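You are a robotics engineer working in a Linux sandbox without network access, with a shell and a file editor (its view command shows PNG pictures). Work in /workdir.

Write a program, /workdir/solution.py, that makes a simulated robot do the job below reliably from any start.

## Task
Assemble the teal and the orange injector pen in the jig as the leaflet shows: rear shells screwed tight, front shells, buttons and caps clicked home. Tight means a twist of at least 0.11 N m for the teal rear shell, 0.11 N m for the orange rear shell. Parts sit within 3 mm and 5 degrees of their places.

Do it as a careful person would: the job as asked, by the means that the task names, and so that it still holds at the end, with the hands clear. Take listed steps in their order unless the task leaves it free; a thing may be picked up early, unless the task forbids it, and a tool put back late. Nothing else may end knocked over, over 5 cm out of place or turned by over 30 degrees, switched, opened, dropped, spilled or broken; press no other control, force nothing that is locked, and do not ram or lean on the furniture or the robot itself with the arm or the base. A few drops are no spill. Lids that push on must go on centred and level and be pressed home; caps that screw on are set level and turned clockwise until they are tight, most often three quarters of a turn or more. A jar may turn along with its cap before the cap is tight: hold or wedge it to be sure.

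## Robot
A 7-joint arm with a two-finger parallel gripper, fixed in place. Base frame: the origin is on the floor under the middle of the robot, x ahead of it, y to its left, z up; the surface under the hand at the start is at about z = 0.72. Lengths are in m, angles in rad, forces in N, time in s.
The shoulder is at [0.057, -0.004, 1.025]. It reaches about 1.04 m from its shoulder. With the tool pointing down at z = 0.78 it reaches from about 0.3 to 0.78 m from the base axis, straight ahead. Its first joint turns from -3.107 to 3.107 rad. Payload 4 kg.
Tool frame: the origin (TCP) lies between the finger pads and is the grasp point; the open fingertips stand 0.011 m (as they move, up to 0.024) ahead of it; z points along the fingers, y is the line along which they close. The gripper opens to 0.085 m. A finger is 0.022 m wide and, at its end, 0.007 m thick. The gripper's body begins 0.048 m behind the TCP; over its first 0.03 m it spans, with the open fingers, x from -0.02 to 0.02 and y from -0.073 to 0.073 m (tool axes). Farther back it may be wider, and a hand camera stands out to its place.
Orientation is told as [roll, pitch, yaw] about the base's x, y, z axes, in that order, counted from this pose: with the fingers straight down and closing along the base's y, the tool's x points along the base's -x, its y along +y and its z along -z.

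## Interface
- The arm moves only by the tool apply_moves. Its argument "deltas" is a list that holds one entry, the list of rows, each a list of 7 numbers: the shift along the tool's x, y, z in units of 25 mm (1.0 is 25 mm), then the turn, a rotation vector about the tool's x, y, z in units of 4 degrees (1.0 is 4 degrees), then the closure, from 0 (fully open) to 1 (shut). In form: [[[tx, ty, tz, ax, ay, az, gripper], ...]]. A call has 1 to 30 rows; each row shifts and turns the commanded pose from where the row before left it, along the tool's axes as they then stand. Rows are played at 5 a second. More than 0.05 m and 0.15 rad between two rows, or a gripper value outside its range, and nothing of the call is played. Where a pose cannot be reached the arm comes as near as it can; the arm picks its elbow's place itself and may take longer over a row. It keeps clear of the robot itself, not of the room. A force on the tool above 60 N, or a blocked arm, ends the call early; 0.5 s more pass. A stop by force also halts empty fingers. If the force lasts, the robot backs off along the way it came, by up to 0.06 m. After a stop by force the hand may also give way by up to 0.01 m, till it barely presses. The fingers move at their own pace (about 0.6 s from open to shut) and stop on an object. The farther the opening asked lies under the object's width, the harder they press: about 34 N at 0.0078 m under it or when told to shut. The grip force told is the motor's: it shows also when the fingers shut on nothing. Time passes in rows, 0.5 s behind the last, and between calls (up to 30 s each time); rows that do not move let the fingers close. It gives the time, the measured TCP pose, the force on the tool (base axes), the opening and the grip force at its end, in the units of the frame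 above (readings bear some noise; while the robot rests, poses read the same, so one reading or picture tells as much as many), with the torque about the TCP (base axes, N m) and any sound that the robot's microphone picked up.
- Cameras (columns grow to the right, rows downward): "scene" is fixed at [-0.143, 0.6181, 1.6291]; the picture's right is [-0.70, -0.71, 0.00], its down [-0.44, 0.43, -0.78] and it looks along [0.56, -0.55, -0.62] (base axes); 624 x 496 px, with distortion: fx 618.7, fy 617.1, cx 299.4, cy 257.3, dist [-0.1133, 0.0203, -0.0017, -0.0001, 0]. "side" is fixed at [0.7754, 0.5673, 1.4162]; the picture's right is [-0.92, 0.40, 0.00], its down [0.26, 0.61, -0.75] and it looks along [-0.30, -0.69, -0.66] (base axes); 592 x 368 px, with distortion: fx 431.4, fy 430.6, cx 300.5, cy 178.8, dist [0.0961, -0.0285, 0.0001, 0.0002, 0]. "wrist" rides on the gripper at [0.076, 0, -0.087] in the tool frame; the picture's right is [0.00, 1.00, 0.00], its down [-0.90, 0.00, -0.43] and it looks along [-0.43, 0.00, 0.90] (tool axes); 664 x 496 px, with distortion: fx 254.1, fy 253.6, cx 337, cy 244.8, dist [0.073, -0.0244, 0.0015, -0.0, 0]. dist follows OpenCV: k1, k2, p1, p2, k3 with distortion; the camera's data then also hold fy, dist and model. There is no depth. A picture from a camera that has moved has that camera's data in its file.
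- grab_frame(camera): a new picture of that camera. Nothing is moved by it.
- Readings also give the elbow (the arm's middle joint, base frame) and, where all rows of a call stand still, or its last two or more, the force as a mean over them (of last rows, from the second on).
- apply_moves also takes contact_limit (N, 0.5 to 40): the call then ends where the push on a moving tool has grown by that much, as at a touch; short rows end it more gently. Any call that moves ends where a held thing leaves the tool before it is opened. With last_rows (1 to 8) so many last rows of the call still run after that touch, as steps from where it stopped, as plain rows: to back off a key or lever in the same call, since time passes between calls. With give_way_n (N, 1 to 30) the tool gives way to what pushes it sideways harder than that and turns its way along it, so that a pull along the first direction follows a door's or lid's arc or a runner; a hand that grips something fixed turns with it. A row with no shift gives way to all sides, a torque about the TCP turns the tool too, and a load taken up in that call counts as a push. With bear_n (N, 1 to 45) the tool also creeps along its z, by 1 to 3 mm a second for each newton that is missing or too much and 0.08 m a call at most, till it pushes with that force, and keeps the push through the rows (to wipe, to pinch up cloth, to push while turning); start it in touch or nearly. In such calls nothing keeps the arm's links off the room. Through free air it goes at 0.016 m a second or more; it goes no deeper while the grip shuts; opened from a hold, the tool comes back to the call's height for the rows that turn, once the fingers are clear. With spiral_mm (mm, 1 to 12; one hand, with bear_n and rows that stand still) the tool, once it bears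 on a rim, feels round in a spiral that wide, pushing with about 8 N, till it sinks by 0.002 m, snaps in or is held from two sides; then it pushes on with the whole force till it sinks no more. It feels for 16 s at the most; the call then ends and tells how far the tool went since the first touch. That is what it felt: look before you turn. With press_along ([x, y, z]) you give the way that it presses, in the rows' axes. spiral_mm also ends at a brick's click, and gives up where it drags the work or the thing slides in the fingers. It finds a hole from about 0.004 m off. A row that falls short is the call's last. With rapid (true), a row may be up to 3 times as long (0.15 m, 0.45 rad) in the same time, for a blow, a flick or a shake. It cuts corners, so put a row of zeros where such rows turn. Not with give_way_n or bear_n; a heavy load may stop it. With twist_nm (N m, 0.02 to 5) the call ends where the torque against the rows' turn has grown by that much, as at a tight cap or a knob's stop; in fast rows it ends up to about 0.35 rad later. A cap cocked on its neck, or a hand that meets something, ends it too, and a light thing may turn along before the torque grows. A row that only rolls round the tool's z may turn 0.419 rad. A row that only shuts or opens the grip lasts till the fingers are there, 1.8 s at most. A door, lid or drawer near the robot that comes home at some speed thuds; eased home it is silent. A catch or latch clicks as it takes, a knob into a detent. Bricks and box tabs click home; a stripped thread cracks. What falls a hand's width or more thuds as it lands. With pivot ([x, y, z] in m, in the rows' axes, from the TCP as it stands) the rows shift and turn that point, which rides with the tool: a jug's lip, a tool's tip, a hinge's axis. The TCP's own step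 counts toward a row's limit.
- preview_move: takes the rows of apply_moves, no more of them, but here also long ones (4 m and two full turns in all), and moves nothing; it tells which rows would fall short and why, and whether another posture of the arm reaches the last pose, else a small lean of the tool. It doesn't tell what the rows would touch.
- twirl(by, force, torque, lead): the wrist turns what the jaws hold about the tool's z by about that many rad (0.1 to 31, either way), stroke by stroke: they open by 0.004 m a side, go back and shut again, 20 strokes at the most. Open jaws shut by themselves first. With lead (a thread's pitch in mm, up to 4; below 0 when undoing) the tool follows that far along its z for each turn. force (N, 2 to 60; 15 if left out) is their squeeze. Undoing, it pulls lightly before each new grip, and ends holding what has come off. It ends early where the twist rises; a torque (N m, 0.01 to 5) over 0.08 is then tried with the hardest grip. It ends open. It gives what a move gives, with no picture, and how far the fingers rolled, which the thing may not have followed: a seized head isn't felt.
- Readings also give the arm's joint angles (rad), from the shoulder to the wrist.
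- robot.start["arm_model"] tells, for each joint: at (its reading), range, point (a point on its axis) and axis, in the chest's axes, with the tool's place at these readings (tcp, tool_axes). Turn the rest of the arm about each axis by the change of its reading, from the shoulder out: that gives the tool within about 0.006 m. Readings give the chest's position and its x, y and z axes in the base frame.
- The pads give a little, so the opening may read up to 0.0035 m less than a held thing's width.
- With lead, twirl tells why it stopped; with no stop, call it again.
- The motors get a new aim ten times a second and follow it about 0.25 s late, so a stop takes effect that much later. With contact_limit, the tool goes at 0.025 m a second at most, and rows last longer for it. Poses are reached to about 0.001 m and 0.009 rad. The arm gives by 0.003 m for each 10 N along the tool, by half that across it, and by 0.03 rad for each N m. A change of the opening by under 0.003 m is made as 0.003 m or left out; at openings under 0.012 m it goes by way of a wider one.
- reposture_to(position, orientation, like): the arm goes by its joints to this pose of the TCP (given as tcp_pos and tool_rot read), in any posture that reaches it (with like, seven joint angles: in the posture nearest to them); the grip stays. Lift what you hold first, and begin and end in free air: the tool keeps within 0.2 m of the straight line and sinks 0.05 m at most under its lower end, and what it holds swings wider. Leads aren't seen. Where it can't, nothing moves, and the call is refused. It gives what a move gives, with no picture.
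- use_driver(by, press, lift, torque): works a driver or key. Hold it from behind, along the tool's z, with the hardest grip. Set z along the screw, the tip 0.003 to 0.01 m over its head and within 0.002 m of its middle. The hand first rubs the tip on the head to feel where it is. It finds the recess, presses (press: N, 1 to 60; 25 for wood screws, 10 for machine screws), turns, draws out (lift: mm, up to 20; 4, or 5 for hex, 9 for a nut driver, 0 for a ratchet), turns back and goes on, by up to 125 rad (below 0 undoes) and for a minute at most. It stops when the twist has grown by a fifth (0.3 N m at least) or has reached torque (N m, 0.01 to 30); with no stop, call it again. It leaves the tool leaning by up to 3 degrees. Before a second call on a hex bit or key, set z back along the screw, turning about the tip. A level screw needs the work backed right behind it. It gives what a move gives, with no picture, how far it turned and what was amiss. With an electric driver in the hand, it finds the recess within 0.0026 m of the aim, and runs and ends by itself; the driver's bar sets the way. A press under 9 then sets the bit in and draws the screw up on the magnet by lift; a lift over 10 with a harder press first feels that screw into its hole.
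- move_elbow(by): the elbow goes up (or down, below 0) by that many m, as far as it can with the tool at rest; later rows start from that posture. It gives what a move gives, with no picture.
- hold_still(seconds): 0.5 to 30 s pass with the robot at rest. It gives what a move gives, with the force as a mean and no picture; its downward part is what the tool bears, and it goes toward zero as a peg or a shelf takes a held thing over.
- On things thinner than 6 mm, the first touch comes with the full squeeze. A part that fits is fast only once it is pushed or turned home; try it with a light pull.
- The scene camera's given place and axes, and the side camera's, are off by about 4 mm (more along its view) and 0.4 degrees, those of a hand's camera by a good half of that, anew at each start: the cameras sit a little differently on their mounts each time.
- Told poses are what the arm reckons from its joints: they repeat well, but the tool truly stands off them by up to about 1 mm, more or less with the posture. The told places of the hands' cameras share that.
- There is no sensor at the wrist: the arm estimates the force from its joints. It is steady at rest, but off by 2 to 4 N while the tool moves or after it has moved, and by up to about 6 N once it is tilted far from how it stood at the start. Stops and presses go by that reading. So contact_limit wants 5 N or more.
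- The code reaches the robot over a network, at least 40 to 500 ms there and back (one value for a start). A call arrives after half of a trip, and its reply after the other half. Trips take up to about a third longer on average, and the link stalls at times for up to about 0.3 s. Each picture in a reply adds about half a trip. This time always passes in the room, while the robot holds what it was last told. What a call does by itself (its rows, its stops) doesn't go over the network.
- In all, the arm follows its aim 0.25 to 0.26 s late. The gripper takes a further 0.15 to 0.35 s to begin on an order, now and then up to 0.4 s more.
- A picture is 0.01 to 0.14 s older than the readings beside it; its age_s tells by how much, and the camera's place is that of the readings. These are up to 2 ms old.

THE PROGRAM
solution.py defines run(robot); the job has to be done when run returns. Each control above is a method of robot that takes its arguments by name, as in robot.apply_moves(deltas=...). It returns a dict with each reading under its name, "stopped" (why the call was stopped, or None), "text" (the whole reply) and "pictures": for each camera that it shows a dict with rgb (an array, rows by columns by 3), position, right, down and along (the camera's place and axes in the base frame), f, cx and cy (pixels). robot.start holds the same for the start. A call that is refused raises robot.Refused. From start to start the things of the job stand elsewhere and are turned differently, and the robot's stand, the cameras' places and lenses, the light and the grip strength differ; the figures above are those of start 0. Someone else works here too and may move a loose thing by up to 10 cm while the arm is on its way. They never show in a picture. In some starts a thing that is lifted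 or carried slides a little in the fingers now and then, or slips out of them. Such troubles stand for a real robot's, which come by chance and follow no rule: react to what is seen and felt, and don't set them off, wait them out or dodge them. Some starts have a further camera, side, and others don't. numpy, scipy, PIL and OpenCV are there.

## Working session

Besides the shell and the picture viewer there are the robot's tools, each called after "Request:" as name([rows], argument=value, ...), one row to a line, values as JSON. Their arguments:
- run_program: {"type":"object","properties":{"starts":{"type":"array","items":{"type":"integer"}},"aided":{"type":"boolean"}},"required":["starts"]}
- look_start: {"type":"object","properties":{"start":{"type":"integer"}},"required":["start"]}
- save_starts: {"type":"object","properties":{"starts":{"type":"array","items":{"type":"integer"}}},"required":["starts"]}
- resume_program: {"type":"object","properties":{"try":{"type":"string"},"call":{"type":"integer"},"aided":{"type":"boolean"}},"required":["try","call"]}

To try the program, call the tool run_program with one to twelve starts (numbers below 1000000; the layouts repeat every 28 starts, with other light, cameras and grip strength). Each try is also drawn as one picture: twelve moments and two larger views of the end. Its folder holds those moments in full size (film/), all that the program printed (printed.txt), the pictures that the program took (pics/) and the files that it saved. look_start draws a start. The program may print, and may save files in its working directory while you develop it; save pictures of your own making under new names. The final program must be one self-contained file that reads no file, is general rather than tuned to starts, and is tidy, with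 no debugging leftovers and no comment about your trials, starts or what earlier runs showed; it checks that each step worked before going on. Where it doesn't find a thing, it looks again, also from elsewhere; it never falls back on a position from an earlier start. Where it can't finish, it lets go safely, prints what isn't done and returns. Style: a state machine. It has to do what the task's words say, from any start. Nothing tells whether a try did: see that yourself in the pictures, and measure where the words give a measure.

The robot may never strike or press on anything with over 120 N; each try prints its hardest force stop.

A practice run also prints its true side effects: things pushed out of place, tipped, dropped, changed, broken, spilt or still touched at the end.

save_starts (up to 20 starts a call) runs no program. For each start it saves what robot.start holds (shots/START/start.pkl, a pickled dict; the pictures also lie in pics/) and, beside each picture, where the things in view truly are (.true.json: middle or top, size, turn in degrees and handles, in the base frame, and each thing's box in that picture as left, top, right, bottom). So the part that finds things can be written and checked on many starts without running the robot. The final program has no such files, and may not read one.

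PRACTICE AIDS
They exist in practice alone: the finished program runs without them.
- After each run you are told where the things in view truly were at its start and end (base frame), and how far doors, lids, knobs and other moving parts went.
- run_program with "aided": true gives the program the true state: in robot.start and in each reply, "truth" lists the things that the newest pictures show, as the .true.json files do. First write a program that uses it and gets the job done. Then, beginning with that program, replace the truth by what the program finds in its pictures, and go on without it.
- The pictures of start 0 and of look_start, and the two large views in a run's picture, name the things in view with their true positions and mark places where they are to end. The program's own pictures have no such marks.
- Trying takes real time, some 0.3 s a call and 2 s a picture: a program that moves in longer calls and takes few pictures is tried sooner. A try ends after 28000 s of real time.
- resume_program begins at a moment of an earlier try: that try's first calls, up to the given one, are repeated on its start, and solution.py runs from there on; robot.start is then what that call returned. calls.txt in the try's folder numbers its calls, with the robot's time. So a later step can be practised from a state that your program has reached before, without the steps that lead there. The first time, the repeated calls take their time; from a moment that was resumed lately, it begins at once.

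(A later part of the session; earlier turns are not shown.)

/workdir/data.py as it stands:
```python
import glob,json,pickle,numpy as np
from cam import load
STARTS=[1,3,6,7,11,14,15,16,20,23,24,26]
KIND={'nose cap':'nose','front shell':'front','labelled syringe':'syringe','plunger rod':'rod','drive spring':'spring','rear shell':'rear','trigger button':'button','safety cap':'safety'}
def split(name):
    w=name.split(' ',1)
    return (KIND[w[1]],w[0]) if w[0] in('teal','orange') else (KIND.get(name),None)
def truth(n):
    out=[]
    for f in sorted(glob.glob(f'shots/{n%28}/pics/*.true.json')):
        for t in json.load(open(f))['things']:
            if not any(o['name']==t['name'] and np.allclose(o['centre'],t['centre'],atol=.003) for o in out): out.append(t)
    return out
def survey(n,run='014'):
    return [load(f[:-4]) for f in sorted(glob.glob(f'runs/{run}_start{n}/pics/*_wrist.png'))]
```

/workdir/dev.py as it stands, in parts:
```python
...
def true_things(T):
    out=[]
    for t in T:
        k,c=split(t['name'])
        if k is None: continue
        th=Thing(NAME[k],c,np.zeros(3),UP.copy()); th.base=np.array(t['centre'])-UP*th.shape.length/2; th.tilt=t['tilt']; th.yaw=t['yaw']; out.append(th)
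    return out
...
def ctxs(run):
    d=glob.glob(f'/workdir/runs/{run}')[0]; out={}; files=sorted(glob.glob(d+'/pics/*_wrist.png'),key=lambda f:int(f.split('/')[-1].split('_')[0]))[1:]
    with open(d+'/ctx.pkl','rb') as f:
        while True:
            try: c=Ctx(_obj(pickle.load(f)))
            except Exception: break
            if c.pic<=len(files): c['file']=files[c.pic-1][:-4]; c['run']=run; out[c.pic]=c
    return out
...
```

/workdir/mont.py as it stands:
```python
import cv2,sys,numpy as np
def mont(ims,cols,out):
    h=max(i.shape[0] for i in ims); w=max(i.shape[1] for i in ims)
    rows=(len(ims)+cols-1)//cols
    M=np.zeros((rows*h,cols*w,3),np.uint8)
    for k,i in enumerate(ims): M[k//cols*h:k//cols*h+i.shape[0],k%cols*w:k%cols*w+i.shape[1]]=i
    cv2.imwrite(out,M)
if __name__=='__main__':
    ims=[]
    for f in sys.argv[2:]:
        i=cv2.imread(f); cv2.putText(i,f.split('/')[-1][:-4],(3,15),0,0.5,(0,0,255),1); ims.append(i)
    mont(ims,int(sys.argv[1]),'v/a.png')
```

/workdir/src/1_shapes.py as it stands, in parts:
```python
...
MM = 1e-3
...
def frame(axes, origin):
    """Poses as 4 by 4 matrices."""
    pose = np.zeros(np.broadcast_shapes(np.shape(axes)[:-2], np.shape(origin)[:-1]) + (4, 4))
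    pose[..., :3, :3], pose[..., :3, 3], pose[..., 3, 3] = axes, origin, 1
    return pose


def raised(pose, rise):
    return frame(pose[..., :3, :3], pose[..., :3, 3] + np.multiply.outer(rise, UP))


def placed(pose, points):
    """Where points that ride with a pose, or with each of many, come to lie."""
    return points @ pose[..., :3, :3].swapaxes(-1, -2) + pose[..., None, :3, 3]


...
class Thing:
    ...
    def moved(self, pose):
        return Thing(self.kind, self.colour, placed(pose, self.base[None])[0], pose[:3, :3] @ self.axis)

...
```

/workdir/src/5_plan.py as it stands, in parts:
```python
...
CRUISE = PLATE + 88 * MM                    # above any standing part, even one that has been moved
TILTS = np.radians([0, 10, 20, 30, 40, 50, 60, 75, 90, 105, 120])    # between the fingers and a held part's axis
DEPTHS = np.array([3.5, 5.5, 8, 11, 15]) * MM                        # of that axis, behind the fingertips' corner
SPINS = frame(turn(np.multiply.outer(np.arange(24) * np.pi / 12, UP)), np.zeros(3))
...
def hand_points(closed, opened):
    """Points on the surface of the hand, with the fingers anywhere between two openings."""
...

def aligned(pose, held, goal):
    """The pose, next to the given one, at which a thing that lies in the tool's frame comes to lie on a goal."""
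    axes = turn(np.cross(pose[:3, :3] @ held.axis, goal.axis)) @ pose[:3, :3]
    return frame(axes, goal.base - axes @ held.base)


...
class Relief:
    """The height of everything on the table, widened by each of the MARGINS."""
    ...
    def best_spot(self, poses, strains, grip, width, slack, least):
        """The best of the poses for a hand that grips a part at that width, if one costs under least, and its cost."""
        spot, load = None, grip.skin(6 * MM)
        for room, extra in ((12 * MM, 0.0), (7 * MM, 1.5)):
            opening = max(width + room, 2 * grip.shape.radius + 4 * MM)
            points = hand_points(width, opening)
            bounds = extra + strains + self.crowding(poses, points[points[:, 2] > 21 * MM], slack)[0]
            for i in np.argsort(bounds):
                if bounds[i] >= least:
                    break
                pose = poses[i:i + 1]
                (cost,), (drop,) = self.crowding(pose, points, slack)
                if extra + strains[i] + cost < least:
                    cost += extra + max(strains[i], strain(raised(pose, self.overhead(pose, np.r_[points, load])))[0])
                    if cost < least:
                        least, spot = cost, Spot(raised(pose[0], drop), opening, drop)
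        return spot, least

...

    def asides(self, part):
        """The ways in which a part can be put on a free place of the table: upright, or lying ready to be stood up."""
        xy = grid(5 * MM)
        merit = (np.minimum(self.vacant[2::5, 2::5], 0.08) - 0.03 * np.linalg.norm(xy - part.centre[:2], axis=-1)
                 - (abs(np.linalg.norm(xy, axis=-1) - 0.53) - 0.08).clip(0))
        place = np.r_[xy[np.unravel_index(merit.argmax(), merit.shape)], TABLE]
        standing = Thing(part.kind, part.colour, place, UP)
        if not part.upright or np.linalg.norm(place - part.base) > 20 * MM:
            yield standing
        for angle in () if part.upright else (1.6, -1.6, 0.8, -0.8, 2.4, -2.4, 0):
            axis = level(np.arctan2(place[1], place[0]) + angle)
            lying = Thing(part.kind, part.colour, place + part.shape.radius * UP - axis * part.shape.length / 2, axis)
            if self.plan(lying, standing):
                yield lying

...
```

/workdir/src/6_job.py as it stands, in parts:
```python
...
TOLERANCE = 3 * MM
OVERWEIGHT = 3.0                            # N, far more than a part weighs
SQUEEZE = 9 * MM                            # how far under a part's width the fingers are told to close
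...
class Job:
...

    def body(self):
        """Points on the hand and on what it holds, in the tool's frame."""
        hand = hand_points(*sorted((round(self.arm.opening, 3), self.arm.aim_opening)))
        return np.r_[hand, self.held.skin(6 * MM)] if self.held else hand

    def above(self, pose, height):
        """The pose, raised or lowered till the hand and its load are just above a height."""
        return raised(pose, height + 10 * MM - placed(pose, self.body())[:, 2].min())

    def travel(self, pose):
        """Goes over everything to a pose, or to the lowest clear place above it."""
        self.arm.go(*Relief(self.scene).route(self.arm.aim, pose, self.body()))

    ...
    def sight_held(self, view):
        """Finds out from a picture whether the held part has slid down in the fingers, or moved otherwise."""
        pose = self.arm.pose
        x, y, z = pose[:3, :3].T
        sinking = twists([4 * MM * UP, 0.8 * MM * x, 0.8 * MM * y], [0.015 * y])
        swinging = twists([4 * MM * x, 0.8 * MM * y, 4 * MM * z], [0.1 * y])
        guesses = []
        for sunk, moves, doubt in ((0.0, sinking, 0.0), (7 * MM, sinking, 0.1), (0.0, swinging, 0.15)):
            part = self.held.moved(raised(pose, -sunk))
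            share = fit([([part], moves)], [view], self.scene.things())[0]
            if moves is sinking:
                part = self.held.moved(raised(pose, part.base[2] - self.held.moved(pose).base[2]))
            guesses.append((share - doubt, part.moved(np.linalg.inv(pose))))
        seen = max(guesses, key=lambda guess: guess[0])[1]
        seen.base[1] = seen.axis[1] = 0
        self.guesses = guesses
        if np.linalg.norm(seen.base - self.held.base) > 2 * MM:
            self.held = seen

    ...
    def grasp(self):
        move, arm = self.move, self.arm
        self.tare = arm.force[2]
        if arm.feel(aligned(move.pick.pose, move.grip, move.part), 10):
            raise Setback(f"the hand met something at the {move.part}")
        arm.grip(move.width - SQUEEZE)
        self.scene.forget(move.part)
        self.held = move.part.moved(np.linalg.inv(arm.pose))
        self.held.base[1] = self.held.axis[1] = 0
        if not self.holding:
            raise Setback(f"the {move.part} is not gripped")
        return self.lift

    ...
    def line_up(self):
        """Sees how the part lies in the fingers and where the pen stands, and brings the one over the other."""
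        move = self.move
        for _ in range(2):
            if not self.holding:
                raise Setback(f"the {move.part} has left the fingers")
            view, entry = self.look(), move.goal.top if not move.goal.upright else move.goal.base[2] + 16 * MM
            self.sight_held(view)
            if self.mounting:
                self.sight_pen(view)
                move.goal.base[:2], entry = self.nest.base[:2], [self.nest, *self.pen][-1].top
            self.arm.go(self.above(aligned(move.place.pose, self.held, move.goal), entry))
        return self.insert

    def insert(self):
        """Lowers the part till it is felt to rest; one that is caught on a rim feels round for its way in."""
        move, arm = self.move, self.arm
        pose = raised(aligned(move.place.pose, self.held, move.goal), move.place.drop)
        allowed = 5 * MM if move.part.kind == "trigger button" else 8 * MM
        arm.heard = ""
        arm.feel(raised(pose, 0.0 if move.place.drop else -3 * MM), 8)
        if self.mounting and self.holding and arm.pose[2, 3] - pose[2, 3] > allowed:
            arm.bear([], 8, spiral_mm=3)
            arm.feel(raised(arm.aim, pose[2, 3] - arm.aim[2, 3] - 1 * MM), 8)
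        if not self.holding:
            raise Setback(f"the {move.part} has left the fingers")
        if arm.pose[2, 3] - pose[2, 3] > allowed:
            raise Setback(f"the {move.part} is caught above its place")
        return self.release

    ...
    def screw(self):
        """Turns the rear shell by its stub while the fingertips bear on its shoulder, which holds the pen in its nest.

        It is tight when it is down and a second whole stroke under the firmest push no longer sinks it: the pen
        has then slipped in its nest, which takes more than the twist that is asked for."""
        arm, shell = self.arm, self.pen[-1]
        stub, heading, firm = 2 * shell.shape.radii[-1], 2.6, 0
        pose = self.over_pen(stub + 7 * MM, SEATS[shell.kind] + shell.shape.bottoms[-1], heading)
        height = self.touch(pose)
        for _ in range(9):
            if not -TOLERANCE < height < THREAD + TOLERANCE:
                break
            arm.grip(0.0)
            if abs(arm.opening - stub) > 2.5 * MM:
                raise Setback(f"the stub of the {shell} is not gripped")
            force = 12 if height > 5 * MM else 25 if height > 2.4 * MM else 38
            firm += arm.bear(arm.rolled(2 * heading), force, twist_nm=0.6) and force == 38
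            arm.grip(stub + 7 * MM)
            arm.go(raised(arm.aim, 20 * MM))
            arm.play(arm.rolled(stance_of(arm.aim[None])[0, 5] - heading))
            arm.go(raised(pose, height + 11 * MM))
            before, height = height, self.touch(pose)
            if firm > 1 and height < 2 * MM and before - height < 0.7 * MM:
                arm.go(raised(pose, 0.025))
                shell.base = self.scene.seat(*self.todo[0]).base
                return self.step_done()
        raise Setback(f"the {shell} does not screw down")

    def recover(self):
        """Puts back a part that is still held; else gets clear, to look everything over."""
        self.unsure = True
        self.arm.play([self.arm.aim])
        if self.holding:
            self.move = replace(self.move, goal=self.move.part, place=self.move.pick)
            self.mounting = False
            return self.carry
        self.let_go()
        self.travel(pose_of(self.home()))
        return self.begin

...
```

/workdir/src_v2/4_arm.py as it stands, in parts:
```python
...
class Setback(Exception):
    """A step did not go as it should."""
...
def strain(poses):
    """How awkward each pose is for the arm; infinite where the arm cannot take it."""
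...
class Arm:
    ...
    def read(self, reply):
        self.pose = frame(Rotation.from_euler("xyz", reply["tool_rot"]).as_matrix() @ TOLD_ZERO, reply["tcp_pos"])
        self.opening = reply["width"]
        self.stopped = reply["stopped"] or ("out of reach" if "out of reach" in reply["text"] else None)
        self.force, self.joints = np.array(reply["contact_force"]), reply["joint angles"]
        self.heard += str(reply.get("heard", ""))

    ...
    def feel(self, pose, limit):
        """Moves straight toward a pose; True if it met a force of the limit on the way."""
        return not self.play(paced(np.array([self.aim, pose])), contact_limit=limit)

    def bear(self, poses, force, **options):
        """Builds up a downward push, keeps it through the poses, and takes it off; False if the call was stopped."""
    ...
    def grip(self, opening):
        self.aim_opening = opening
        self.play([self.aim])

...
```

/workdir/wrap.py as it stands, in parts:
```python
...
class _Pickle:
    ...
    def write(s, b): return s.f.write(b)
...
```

```bash
cd /workdir && cat > t47.py <<'E'
from dev import *
import re
for run in sorted(glob.glob('runs/02[26]_start*') if len(sys.argv)<2 else glob.glob(f'runs/{sys.argv[1]}_start*')):
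    n=int(run.split('start')[1]); C=ctxs(run[5:]); T=true_things(truth(n%28)); out=[]
    seen=set()
    for k,c in C.items():
        if c.state!='approach' or c.move is None: continue
    first=[k for k in C if C[k].state!='survey'][0]
    for p in C[first].loose:
        d=min(np.linalg.norm(t.centre-p.centre) for t in T if t.name==p.name)
        if d>.004: out.append(f'MOVED {p} {d*1e3:.0f}')
    last=None
    for l in open(run+'/printed.txt'):
        if ' -> ' in l: last=l.split(' at ')[0].strip(); hit=False
        m=re.search(r'held .* now \[([-\d.]+), 0.0, ([-\d.]+)\] true-est \[([-\d.]+), ([-\d.]+), ([-\d.]+)\] tilt (\d+)',l)
        if m and not hit and (np.hypot(float(m[1]),float(m[2]))>2.5 or abs(float(m[5]))>2.5 or 2<int(m[6])<80): hit=True; out.append(f'{last} now {m[1]},{m[2]} dz {m[5]} tilt {m[6]}')
    print(run[5:],out)
E
OMP_NUM_THREADS=1 python3 t47.py; cat runs/026_*/printed.txt | grep "   load" | awk '{print $2}' | python3 -c "
import sys,numpy as np; a=np.array([float(x) for x in sys.stdin]); print(a.mean(),a.std(),np.percentile(a,[1,10,50,90]))"; grep -B6 "stuck fast" runs/026_start{104,409}/printed.txt | grep -E "call|stuck" | cut -c30-170 | head -40
```

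```text
022_start1 ['spring now -1.8,3.6 dz 4.2 tilt 0', 'teal trigger button now -1.1,2.7 dz 2.0 tilt 1']
022_start15 ['spring now 0.7,0.5 dz 0.7 tilt 3']
022_start16 ['spring now 0.4,-2.4 dz -2.8 tilt 0', 'spring now -0.1,-3.1 dz -3.0 tilt 180']
022_start17 ['spring now -0.8,0.2 dz 5.8 tilt 11', 'spring now -0.7,2.5 dz 1.5 tilt 1']
022_start20 ['spring now -0.0,-4.2 dz -4.3 tilt 1', 'orange rear shell now 0.6,0.0 dz 4.1 tilt 37', 'orange rear shell now 7.4,-1.6 dz 0.9 tilt 10']
022_start23 ['orange syringe now -1.1,0.1 dz 0.7 tilt 3']
022_start24 ['teal rear shell now -1.1,2.5 dz 2.5 tilt 1']
022_start26 ['MOVED spring 4', 'spring now -0.1,-3.1 dz -3.3 tilt 1', 'spring now -2.7,-2.0 dz 0.3 tilt 1', 'orange front shell now 0.1,3.3 dz 0.4 tilt 1', 'spring now -0.4,-2.5 dz -2.1 tilt 1', 'spring now -0.1,2.7 dz 2.7 tilt 0']
022_start3 []
022_start6 []
026_start1021 ['spring now -1.0,6.7 dz 6.7 tilt 1']
026_start104 ['orange nose cap now -2.5,3.4 dz 3.1 tilt 0']
026_start1122 ['spring now -0.4,7.3 dz 7.0 tilt 0']
026_start1225 ['spring now 0.1,6.9 dz 7.7 tilt 0', 'orange rear shell now -7.2,13.4 dz 1.3 tilt 2']
026_start205 []
026_start308 ['spring now 0.1,6.5 dz 6.5 tilt 0', 'spring now -0.3,7.0 dz 7.0 tilt 0']
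026_start409 ['spring now 0.1,6.8 dz 7.4 tilt 0']
026_start510 ['spring now -0.3,7.2 dz 6.8 tilt 0']
026_start612 ['spring now -1.6,6.9 dz 6.9 tilt 0', 'spring now -0.7,7.6 dz 6.7 tilt 0']
026_start713 ['spring now -0.7,7.4 dz 7.3 tilt 0']
026_start818 ['spring now -0.4,7.6 dz 8.2 tilt 0', 'spring now -2.3,6.5 dz 7.1 tilt 0']
026_start919 ['spring now -0.4,6.8 dz 7.4 tilt 0']
1.1024875621890546 1.2113656538625068 [-1.7 -0.5  1.2  2.6]
-grasp [call 93 t 177.9 cpu 67] 
-      call 94 t 179.7 rows 2 {'contact_limit': 10} p [543.6, 343.1, 776.7] F [0.2, 0.5, 0.7] Mz 0.26 w 40.8 ff 0.0  
-      call 95 t 181.1 rows 1 {} p [543.6, 343.2, 777.1] F [0.1, 0.8, 0.8] Mz 0.24 w 28.9 ff 27.1  
-lift [call 95 t 181.1 cpu 67] 
-      call 100 t 187.8 rows 1 {} p [543.2, 343.3, 776.9] F [-0.2, 0.7, 1.1] Mz 0.18 w 36.7 ff 0.0  
:Setback in state lift: the teal nose cap is stuck fast
-grasp [call 441 t 796.0 cpu 138] 
-      call 442 t 798.5 rows 2 {'contact_limit': 10} p [698.3, -110.7, 811.2] F [0.9, 0.9, 0.5] Mz 0.11 w 41.3 ff 0.0  
-      call 443 t 800.2 rows 1 {} p [698.2, -111.4, 811.2] F [0.7, 0.7, 0.3] Mz 0.08 w 28.9 ff 33.3  
-lift [call 443 t 800.2 cpu 138] 
-      call 448 t 806.7 rows 1 {} p [698.7, -111.9, 813.0] F [0.6, -0.2, -0.4] Mz 0.01 w 36.5 ff 0.0  
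:Setback in state lift: the orange rear shell is stuck fast
-grasp [call 503 t 908.1 cpu 160] 
-      call 504 t 910.5 rows 2 {'contact_limit': 10} p [698.8, -111.3, 811.0] F [-0.2, 1.3, 1.3] Mz 0.23 w 40.8 ff 0.1  
-      call 505 t 912.4 rows 1 {} p [698.9, -111.7, 812.4] F [-2.7, 0.6, 2.8] Mz 0.16 w 28.1 ff 33.5  
-lift [call 505 t 912.4 cpu 160] 
-      call 510 t 919.0 rows 1 {} p [699.1, -112.0, 814.1] F [0.3, -0.3, -0.5] Mz 0.12 w 35.9 ff 0.1  
:Setback in state lift: the orange rear shell is stuck fast
-grasp [call 565 t 1013.2 cpu 179] 
-      call 566 t 1015.7 rows 2 {'contact_limit': 10} p [699.1, -111.3, 811.4] F [1.2, -0.4, 0.9] Mz 0.23 w 40.8 ff 0.1  
-      call 567 t 1017.8 rows 1 {} p [698.9, -112.1, 811.7] F [-0.6, -1.5, 0.6] Mz 0.25 w 28.1 ff 33.6  
-lift [call 567 t 1017.8 cpu 179] 
-      call 572 t 1024.4 rows 1 {} p [698.3, -111.7, 813.1] F [0.6, 0.1, -0.9] Mz 0.18 w 35.9 ff 0.1  
:Setback in state lift: the orange rear shell is stuck fast
-grasp [call 135 t 246.0 cpu 75] 
-      call 136 t 248.5 rows 2 {'contact_limit': 10} p [560.8, 298.2, 794.6] F [-0.7, -2.2, 3.9] Mz 0.42 w 41.6 ff 0.1  
-      call 137 t 250.3 rows 1 {} p [560.9, 298.1, 794.8] F [-0.4, -2.4, 3.8] Mz 0.43 w 28.8 ff 25.5  
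-lift [call 137 t 250.3 cpu 75] 
-      call 142 t 256.1 rows 1 {} p [561.0, 298.0, 794.8] F [1.1, -1.4, 1.9] Mz 0.01 w 36.7 ff 0.0  
:Setback in state lift: the teal front shell is stuck fast
-grasp [call 378 t 616.1 cpu 130] 
-      call 379 t 618.5 rows 2 {'contact_limit': 10} p [622.0, 295.8, 812.0] F [0.3, -1.4, 3.1] Mz 0.18 w 40.7 ff 0.0  
-      call 380 t 619.7 rows 1 {} p [622.1, 295.8, 812.3] F [0.2, -1.5, 3.4] Mz 0.17 w 28.8 ff 21.9  
-lift [call 380 t 619.7 cpu 130] 
-      call 385 t 625.6 rows 1 {} p [621.8, 295.5, 812.6] F [0.6, -1.5, 3.9] Mz 0.0 w 37.2 ff 0.1  
:Setback in state lift: the teal rear shell is stuck fast
-grasp [call 569 t 1025.4 cpu 156] 
-      call 570 t 1027.0 rows 2 {'contact_limit': 10} p [498.8, 299.2, 763.5] F [-0.5, -2.9, 1.9] Mz 0.12 w 33.7 ff 0.0  
-      call 571 t 1028.8 rows 1 {} p [499.3, 298.9, 764.0] F [-0.1, -1.4, 1.5] Mz -0.15 w 21.1 ff 25.5  
-lift [call 571 t 1028.8 cpu 156] 
```

```bash
cd /workdir && cat > scan3.py <<'E'
import re,sys,glob
for d in sorted(glob.glob('runs/'+sys.argv[1]+'*')):
    out=[];cur=None
    for l in open(d+'/printed.txt'):
        if l.startswith('screw'): cur={'h':[],'rel':[],'tilt':[],'w':[],'r0':None}; out.append(cur)
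        elif l.strip() and not l.startswith(' '): cur=None
        if cur is None: continue
        m=re.search(r'yaw ([-\d.]+) \| .* yaw ([-\d.]+)',l)
        if m: cur['r0']=(float(m[2])-float(m[1])+180)%360-180
        m=re.search(r'touch ([-\d.]+)$',l)
        if m: cur['h'].append(float(m[1]))
        m=re.search(r'rel ([-\d.]+) tilt (\d+)',l)
        if m: cur['rel'].append(float(m[1])); cur['tilt'].append(int(m[2]))
        if 'bear_n' in l and 'stopped' in l: cur['w'].append('STOP')
    for c in out: print(d[9:].ljust(10),c['h'],[int((r-c['r0']+180)%360-180) for r in c['rel']] if c['r0'] is not None else '',max(c['tilt'],default=''),*c['w'])
E
python3 scan3.py 026; grep -h -A12 "^press" runs/026_start{713,308}/printed.txt | grep -E "^press|touch|bear_n" | cut -c1-150 | head -40
```

```text
start1021  [5.3, 3.6, 2.1, 0.3, -1.1, -0.9] [74, 143, -150, 0, 0] 0
start1021  [5.2, 3.6, 1.7, 0.2, -0.6, -0.9] [75, 144, -148, 0, 0] 0 STOP
start104   [6.1, 4.7, 3.1, 1.4, 0.1, 0.2] [73, 142, -149, 1, 0] 1
start1122  [5.7, 4.2, 2.6, 0.9, -0.1, -0.1] [71, 142, -150, 0, 0] 0
start1122  [5.7, 4.4, 2.9, 1.0, -0.2, -0.2] [72, 141, -150, -1, 0] 1
start1225  [4.9, 3.4, 1.8, 0.1, -0.9, -1.1] [69, 141, -154, 0, -1] 1
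start205   [6.4, 4.9, 3.3, 1.6, 0.6, 0.6] [73, 139, -153, 1, 1] 1
start205   [6.7, 4.8, 3.5, 1.5, 0.4, 0.4] [73, 145, -146, 1, 0] 1
start308   [6.9, 5.1, 3.7, 1.8, 0.7, 1.1] [70, 142, -147, 0, 0] 0
start308   [6.4, 5.1, 3.6, 2.1, 0.8, 1.0] [73, 145, -146, 0, 0] 1
start409   [6.3, 4.5, 2.9, 1.5, 0.4, 0.3] [72, 142, -151, 0, 0] 1
start409   [6.1, 4.6, 2.9, 1.3, 0.4, 0.2] [73, 140, -153, 1, 1] 1
start510   [6.5, 5.0, 3.3, 2.0, 0.6, 0.7, 0.6] [71, 142, -150, -1, 0, 0] 1 STOP
start510   [6.7, 5.0, 3.4, 1.6, 0.4, 0.4] [71, 142, -147, 0, 0] 1
start612   [4.9, 3.1, 1.6, -0.0, -1.2, -1.1] [67, 135, -160, 2, 2] 1
start612   [4.7, 3.3, 1.6, 0.2, -1.3, -1.2] [68, 137, -152, 1, 1] 1
start713   [6.5, 4.8, 3.3, 1.9, 0.5, 0.5] [72, 140, -154, 1, 1] 1
start713   [6.6, 4.8, 3.4, 1.7, 0.5, 0.5] [72, 142, -147, 0, 0] 1
start818   [7.1, 5.3, 3.6, 1.9, 1.0, 1.0] [74, 148, -144, 1, 1] 1
start818   [6.9, 5.4, 3.6, 2.1, 0.9, 0.9] [71, 144, -148, -1, 0] 1
start919   [6.6, 5.2, 3.5, 2.0, 0.5, 0.7] [72, 144, -150, 0, -1] 0
start919   [6.6, 5.1, 3.6, 1.8, 0.7, 0.8] [72, 142, -151, 1, 1] 0
press [call 120 t 214.7 cpu 72] 
   touch 1.1
      call 126 t 224.0 rows 8 {'bear_n': 14} p [625.5, 39.3, 830.9] F [-0.6, 0.6, 14.1] Mz 0.03 w 0.0 ff 26.1  
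      call 128 t 227.2 rows 8 {'bear_n': 26} p [625.8, 39.2, 829.7] F [-1.5, 0.0, 26.4] Mz 0.07 w 0.0 ff 26.7 snap 
   touch -0.1
press [call 150 t 257.5 cpu 75] 
   touch 1.0
      call 156 t 266.3 rows 8 {'bear_n': 14} p [626.2, -51.4, 830.4] F [-2.3, 1.3, 14.4] Mz 0.19 w 0.0 ff 27.1  
      call 158 t 269.5 rows 8 {'bear_n': 26} p [626.5, -51.3, 829.8] F [-2.7, 0.3, 27.1] Mz 0.21 w 0.0 ff 26.7 snap 
   touch -0.0
press [call 461 t 861.9 cpu 115] 
   touch 1.1
      call 467 t 871.0 rows 8 {'bear_n': 14} p [625.2, 39.2, 920.4] F [-0.1, 0.7, 14.7] Mz 0.0 w 0.0 ff 26.8 snap 
   touch -0.3
press [call 489 t 900.9 cpu 118] 
   touch -0.0
   touch -0.3
press [call 121 t 218.0 cpu 73] 
   touch 1.5
      call 127 t 226.8 rows 8 {'bear_n': 14} p [627.2, -10.7, 831.0] F [0.0, -1.5, 13.0] Mz 0.1 w 0.0 ff 17.3  
      call 129 t 230.1 rows 8 {'bear_n': 26} p [627.5, -10.1, 829.9] F [-2.7, -0.6, 27.5] Mz 0.13 w 0.0 ff 17.1 snap 
   touch 0.1
press [call 152 t 262.8 cpu 76] 
   touch 1.5
      call 158 t 272.1 rows 8 {'bear_n': 14} p [626.8, -100.5, 831.1] F [0.0, 0.5, 14.0] Mz 0.0 w 0.0 ff 17.1  
      call 160 t 275.3 rows 8 {'bear_n': 26} p [626.8, -100.7, 829.8] F [-2.3, 0.2, 26.5] Mz 0.11 w 0.0 ff 16.8 snap 
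   touch 0.3
press [call 463 t 858.4 cpu 115] 
   touch 1.5
   touch 1.3
press [call 489 t 894.2 cpu 118] 
   touch 0.3
   touch 0.1
```

```bash
cd /workdir
python3 - <<'E'
p='src/5_plan.py'; s=open(p).read()
s=s.replace('''TILTS = np.radians''','''SLIP = 22 * MM                              # room under a carried part, in case it slides in the fingers
TILTS = np.radians''')
s=s.replace('''def aligned(pose, held, goal):''','''def load_points(held, slip=SLIP):
    """Points on a held part, where it lies in the tool's frame and where it may slide to."""
    skin = held.skin(6 * MM)
    return np.r_[skin, skin + slip * held.axis * np.sign(held.axis[2])]


def aligned(pose, held, goal):''')
s=s.replace("spot, load = None, grip.skin(6 * MM)","spot, load = None, load_points(grip)")
s=s.replace('''    def asides(self, part):''','''    def put_aside(self, move, pose, held):
        """The move, changed so that the part that is held at a pose goes to a free place, or else back."""
        part = held.moved(pose)
        for goal in self.asides(part):
            poses = goal.pose @ SPINS @ np.linalg.inv(part.pose) @ pose
            place, _ = self.best_spot(poses, strain(poses), held, move.width, 0, np.inf)
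            if place:
                return replace(move, goal=goal, place=place)
        return replace(move, goal=move.part, place=move.pick)

    def asides(self, part):''')
open(p,'w').write(s)

p='src/6_job.py'; s=open(p).read()
s=s.replace("OVERWEIGHT = 3.0 ","OVERWEIGHT = 4.5 ")
s=s.replace('''    def body(self):
        """Points on the hand and on what it holds, in the tool's frame."""
        hand = hand_points(*sorted((round(self.arm.opening, 3), self.arm.aim_opening)))
        return np.r_[hand, self.held.skin(6 * MM)] if self.held else hand
''','''    def body(self, slip=SLIP):
        """Points on the hand and on what it holds, in the tool's frame."""
        hand = hand_points(*sorted((round(self.arm.opening, 3), self.arm.aim_opening)))
        return np.r_[hand, load_points(self.held, slip)] if self.held else hand
''')
s=s.replace("placed(pose, self.body())[:, 2].min())","placed(pose, self.body(0.0))[:, 2].min())")
s=s.replace('''        for sunk, moves, doubt in ((0.0, sinking, 0.0), (7 * MM, sinking, 0.1), (0.0, swinging, 0.15)):
            part = self.held.moved(raised(pose, -sunk))
''','''        for sunk, moves, doubt in ((0, sinking, 0.0), (8, sinking, 0.1), (17, sinking, 0.1), (0, swinging, 0.15)):
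            part = self.held.moved(raised(pose, -sunk * MM))
''')
s=s.replace('''            self.sight_held(view)
''','''            if move.part.kind != "spring":
                self.sight_held(view)
''')
a=s.index('        allowed = 5 * MM if move.part.kind'); b=s.index('        if not self.holding:\n            raise Setback(f"the {move.part} has left the fingers")\n        if arm.pose')
s=s[:a]+'''        allowed = 20 * MM if not self.mounting else 5 * MM if move.part.kind == "trigger button" else 8 * MM
        arm.heard = ""
        arm.feel(raised(pose, 0.0 if move.place.drop else -3 * MM), 8)
        for _ in range(3 * self.mounting):
            height = arm.pose[2, 3] - pose[2, 3]
            if height < allowed or not self.holding:
                break
            arm.bear([], 8, spiral_mm=3)
            arm.feel(raised(arm.aim, pose[2, 3] - arm.aim[2, 3] - 1 * MM), 8)
            if arm.pose[2, 3] - pose[2, 3] > height - 5 * MM:
                break
'''+s[b:]
s=s.replace('''        """Puts back a part that is still held; else gets clear, to look everything over."""''','''        """Puts down a part that is still held; else gets clear, to look everything over."""''')
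s=s.replace('''            self.move = replace(self.move, goal=self.move.part, place=self.move.pick)
''','''            self.move = Relief(self.scene).put_aside(self.move, self.arm.pose, self.held)
''')
s=s.replace('''            if self.holding:
                self.travel(self.move.pick.pose)
                self.arm.feel(self.move.pick.pose, 8)
''','''            if self.holding:
                pose = Relief(self.scene).put_aside(self.move, self.arm.pose, self.held).place.pose
                self.travel(pose)
                self.arm.feel(raised(pose, -3 * MM), 8)
''')
s=s.replace("force = 12 if height > 5 * MM else 25 if height > 2.4 * MM else 38","force = 12 if height > 4.5 * MM else 25 if height > 2.6 * MM else 38")
s=s.replace("if firm > 1 and height < 2 * MM and before - height < 0.7 * MM:","if firm > 1 and force == 38 and abs(before - height) < 0.7 * MM:")
open(p,'w').write(s)
E
sed -n '/def insert/,/def release/p' src/6_job.py; export OMP_NUM_THREADS=1; python3 dry2.py 2>&1 | sed -E 's/trigge d[0-9]+ c[78] t0;? ?//g' | cut -c1-200
```

```text
    def insert(self):
        """Lowers the part till it is felt to rest; one that is caught on a rim feels round for its way in."""
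        move, arm = self.move, self.arm
        pose = raised(aligned(move.place.pose, self.held, move.goal), move.place.drop)
        allowed = 20 * MM if not self.mounting else 5 * MM if move.part.kind == "trigger button" else 8 * MM
        arm.heard = ""
        arm.feel(raised(pose, 0.0 if move.place.drop else -3 * MM), 8)
        for _ in range(3 * self.mounting):
            height = arm.pose[2, 3] - pose[2, 3]
            if height < allowed or not self.holding:
                break
            arm.bear([], 8, spiral_mm=3)
            arm.feel(raised(arm.aim, pose[2, 3] - arm.aim[2, 3] - 1 * MM), 8)
            if arm.pose[2, 3] - pose[2, 3] > height - 5 * MM:
                break
        if not self.holding:
            raise Setback(f"the {move.part} has left the fingers")
        if arm.pose[2, 3] - pose[2, 3] > allowed:
            raise Setback(f"the {move.part} is caught above its place")
        return self.release

    def release(self):
0 0 21s PARK syring d8 c2 t0; 
1 0 16s PARK plunge d33 c0 t0; PARK safety d87 c1 t0; PARK syring d28 c2 t0; 
2 0 11s 
3 0 10s PARK spring d6 c2 t0; 
4 0 11s PARK plunge d37 c0 t0; PARK spring d75 c0 t0; 
5 0 8s spring d296 c7 t30; 
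6 0 15s PARK spring d65 c1 t0; LAY plunge d210 c9 t-90; PARK plunge d135 c24 t60; 
7 0 9s PARK syring d37 c2 t0; PARK plunge d54 c3 t20; PARK spring d78 c0 t0; spring d121 c9 t0; trigge d295 c9 t0; 
8 0 9s PARK plunge d50 c1 t0; 
9 0 8s spring d280 c7 t30; 
10 0 9s 
11 0 12s PARK plunge d9 c0 t0; PARK syring d7 c2 t0; PARK plunge d47 c0 t0; spring d314 c7 t-20; 
12 0 9s PARK plunge d67 c0 t0; 
13 0 10s PARK plunge d25 c0 t0; 
14 0 11s 
15 0 12s PARK spring d70 c0 t0; LAY plunge d88 c7 t90; PARK plunge d128 c16 t50; trigge d301 c9 t0; 
16 0 13s PARK plunge d26 c0 t0; PARK spring d317 c16 t60; syring d325 c10 t30; 
17 0 17s PARK syring d54 c2 t0; PARK spring d61 c1 t0; spring d221 c16 t20; trigge d289 c10 t0
18 0 10s PARK plunge d30 c0 t0; 
19 0 9s PARK spring d28 c2 t0; 
20 0 14s PARK spring d31 c2 t0; PARK plunge d31 c0 t0; syring d282 c9 t30; spring d91 c8 t-20; 
21 0 11s PARK spring d68 c1 t0; rear s d288 c4 t30; trigge d254 c10 t0
22 0 8s 
23 0 9s PARK spring d38 c1 t0; PARK spring d30 c2 t0; syring d319 c9 t30; syring d108 c10 t-30; trigge d278 c9 t0
24 0 10s PARK syring d32 c3 t0; PARK spring d71 c2 t20; syring d178 c9 t30; rear s d255 c4 t30; trigge d271 c10 t10; 
25 0 7s 
26 0 10s PARK spring d30 c2 t0; PARK spring d64 c17 t-50; PARK plunge d70 c1 t0; 
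27 0 9s PARK spring d68 c0 t0; PARK plunge d52 c0 t0; 
6 1 14s PARK spring d65 c1 t0; LAY plunge d210 c9 t90; PARK plunge d135 c24 t60; 
15 1 13s PARK spring d70 c0 t0; LAY plunge d88 c7 t-90; PARK plunge d128 c16 t50; trigge d301 c9 t0; 
16 1 14s PARK plunge d26 c0 t0; LAY spring d317 c7 t-90; PARK spring d179 c16 t-30; syring d325 c10 t30; 
26 1 14s PARK spring d30 c2 t0; LAY spring d64 c8 t-90; PARK plunge d70 c1 t0; PARK spring d354 c17 t-40; 
```

```bash
cd /workdir && ls && cat build.sh && wc -l src/*.py
```

```text
base.py
build.sh
cam.py
data.py
dev.py
dry.py
dry2.py
dry3.py
exp1.py
exp2.py
exp3.py
exp4.py
exp5.py
exp6.py
jigs.pkl
jigs.py
kin.py
leaf.py
mem.txt
mont.py
mounts.pkl
o1.txt
o2.txt
pics
prof
rect.py
reg.py
runs
scan.py
scan2.py
scan3.py
shapes0.py
shots
solution.py
src
src_v0
src_v1
src_v2
start0
t1.py
t10.py
t11.py
t12.py
t13.py
t2.py
t20.py
t21.py
t22.py
t3.py
t30.py
t31.py
t32.py
t33.py
t34.py
t35.py
t36.py
t37.py
t38.py
t39.py
t4.py
t40.py
t41.py
t42.py
t43.py
t44.py
t45.py
t46.py
t47.py
t5.py
t6.py
t7.py
t8.py
t9.py
tp.py
v
vis.py
wrap.py
#!/bin/sh
cd /workdir; if [ "$1" = final ]; then cat src/*.py > solution.py; else cat src/*.py wrap.py $1 > solution.py; fi; python3 -c "import ast;ast.parse(open('solution.py').read())"
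  279 src/1_shapes.py
  303 src/2_vision.py
  280 src/3_scene.py
  147 src/4_arm.py
  252 src/5_plan.py
  391 src/6_job.py
 1652 total
```

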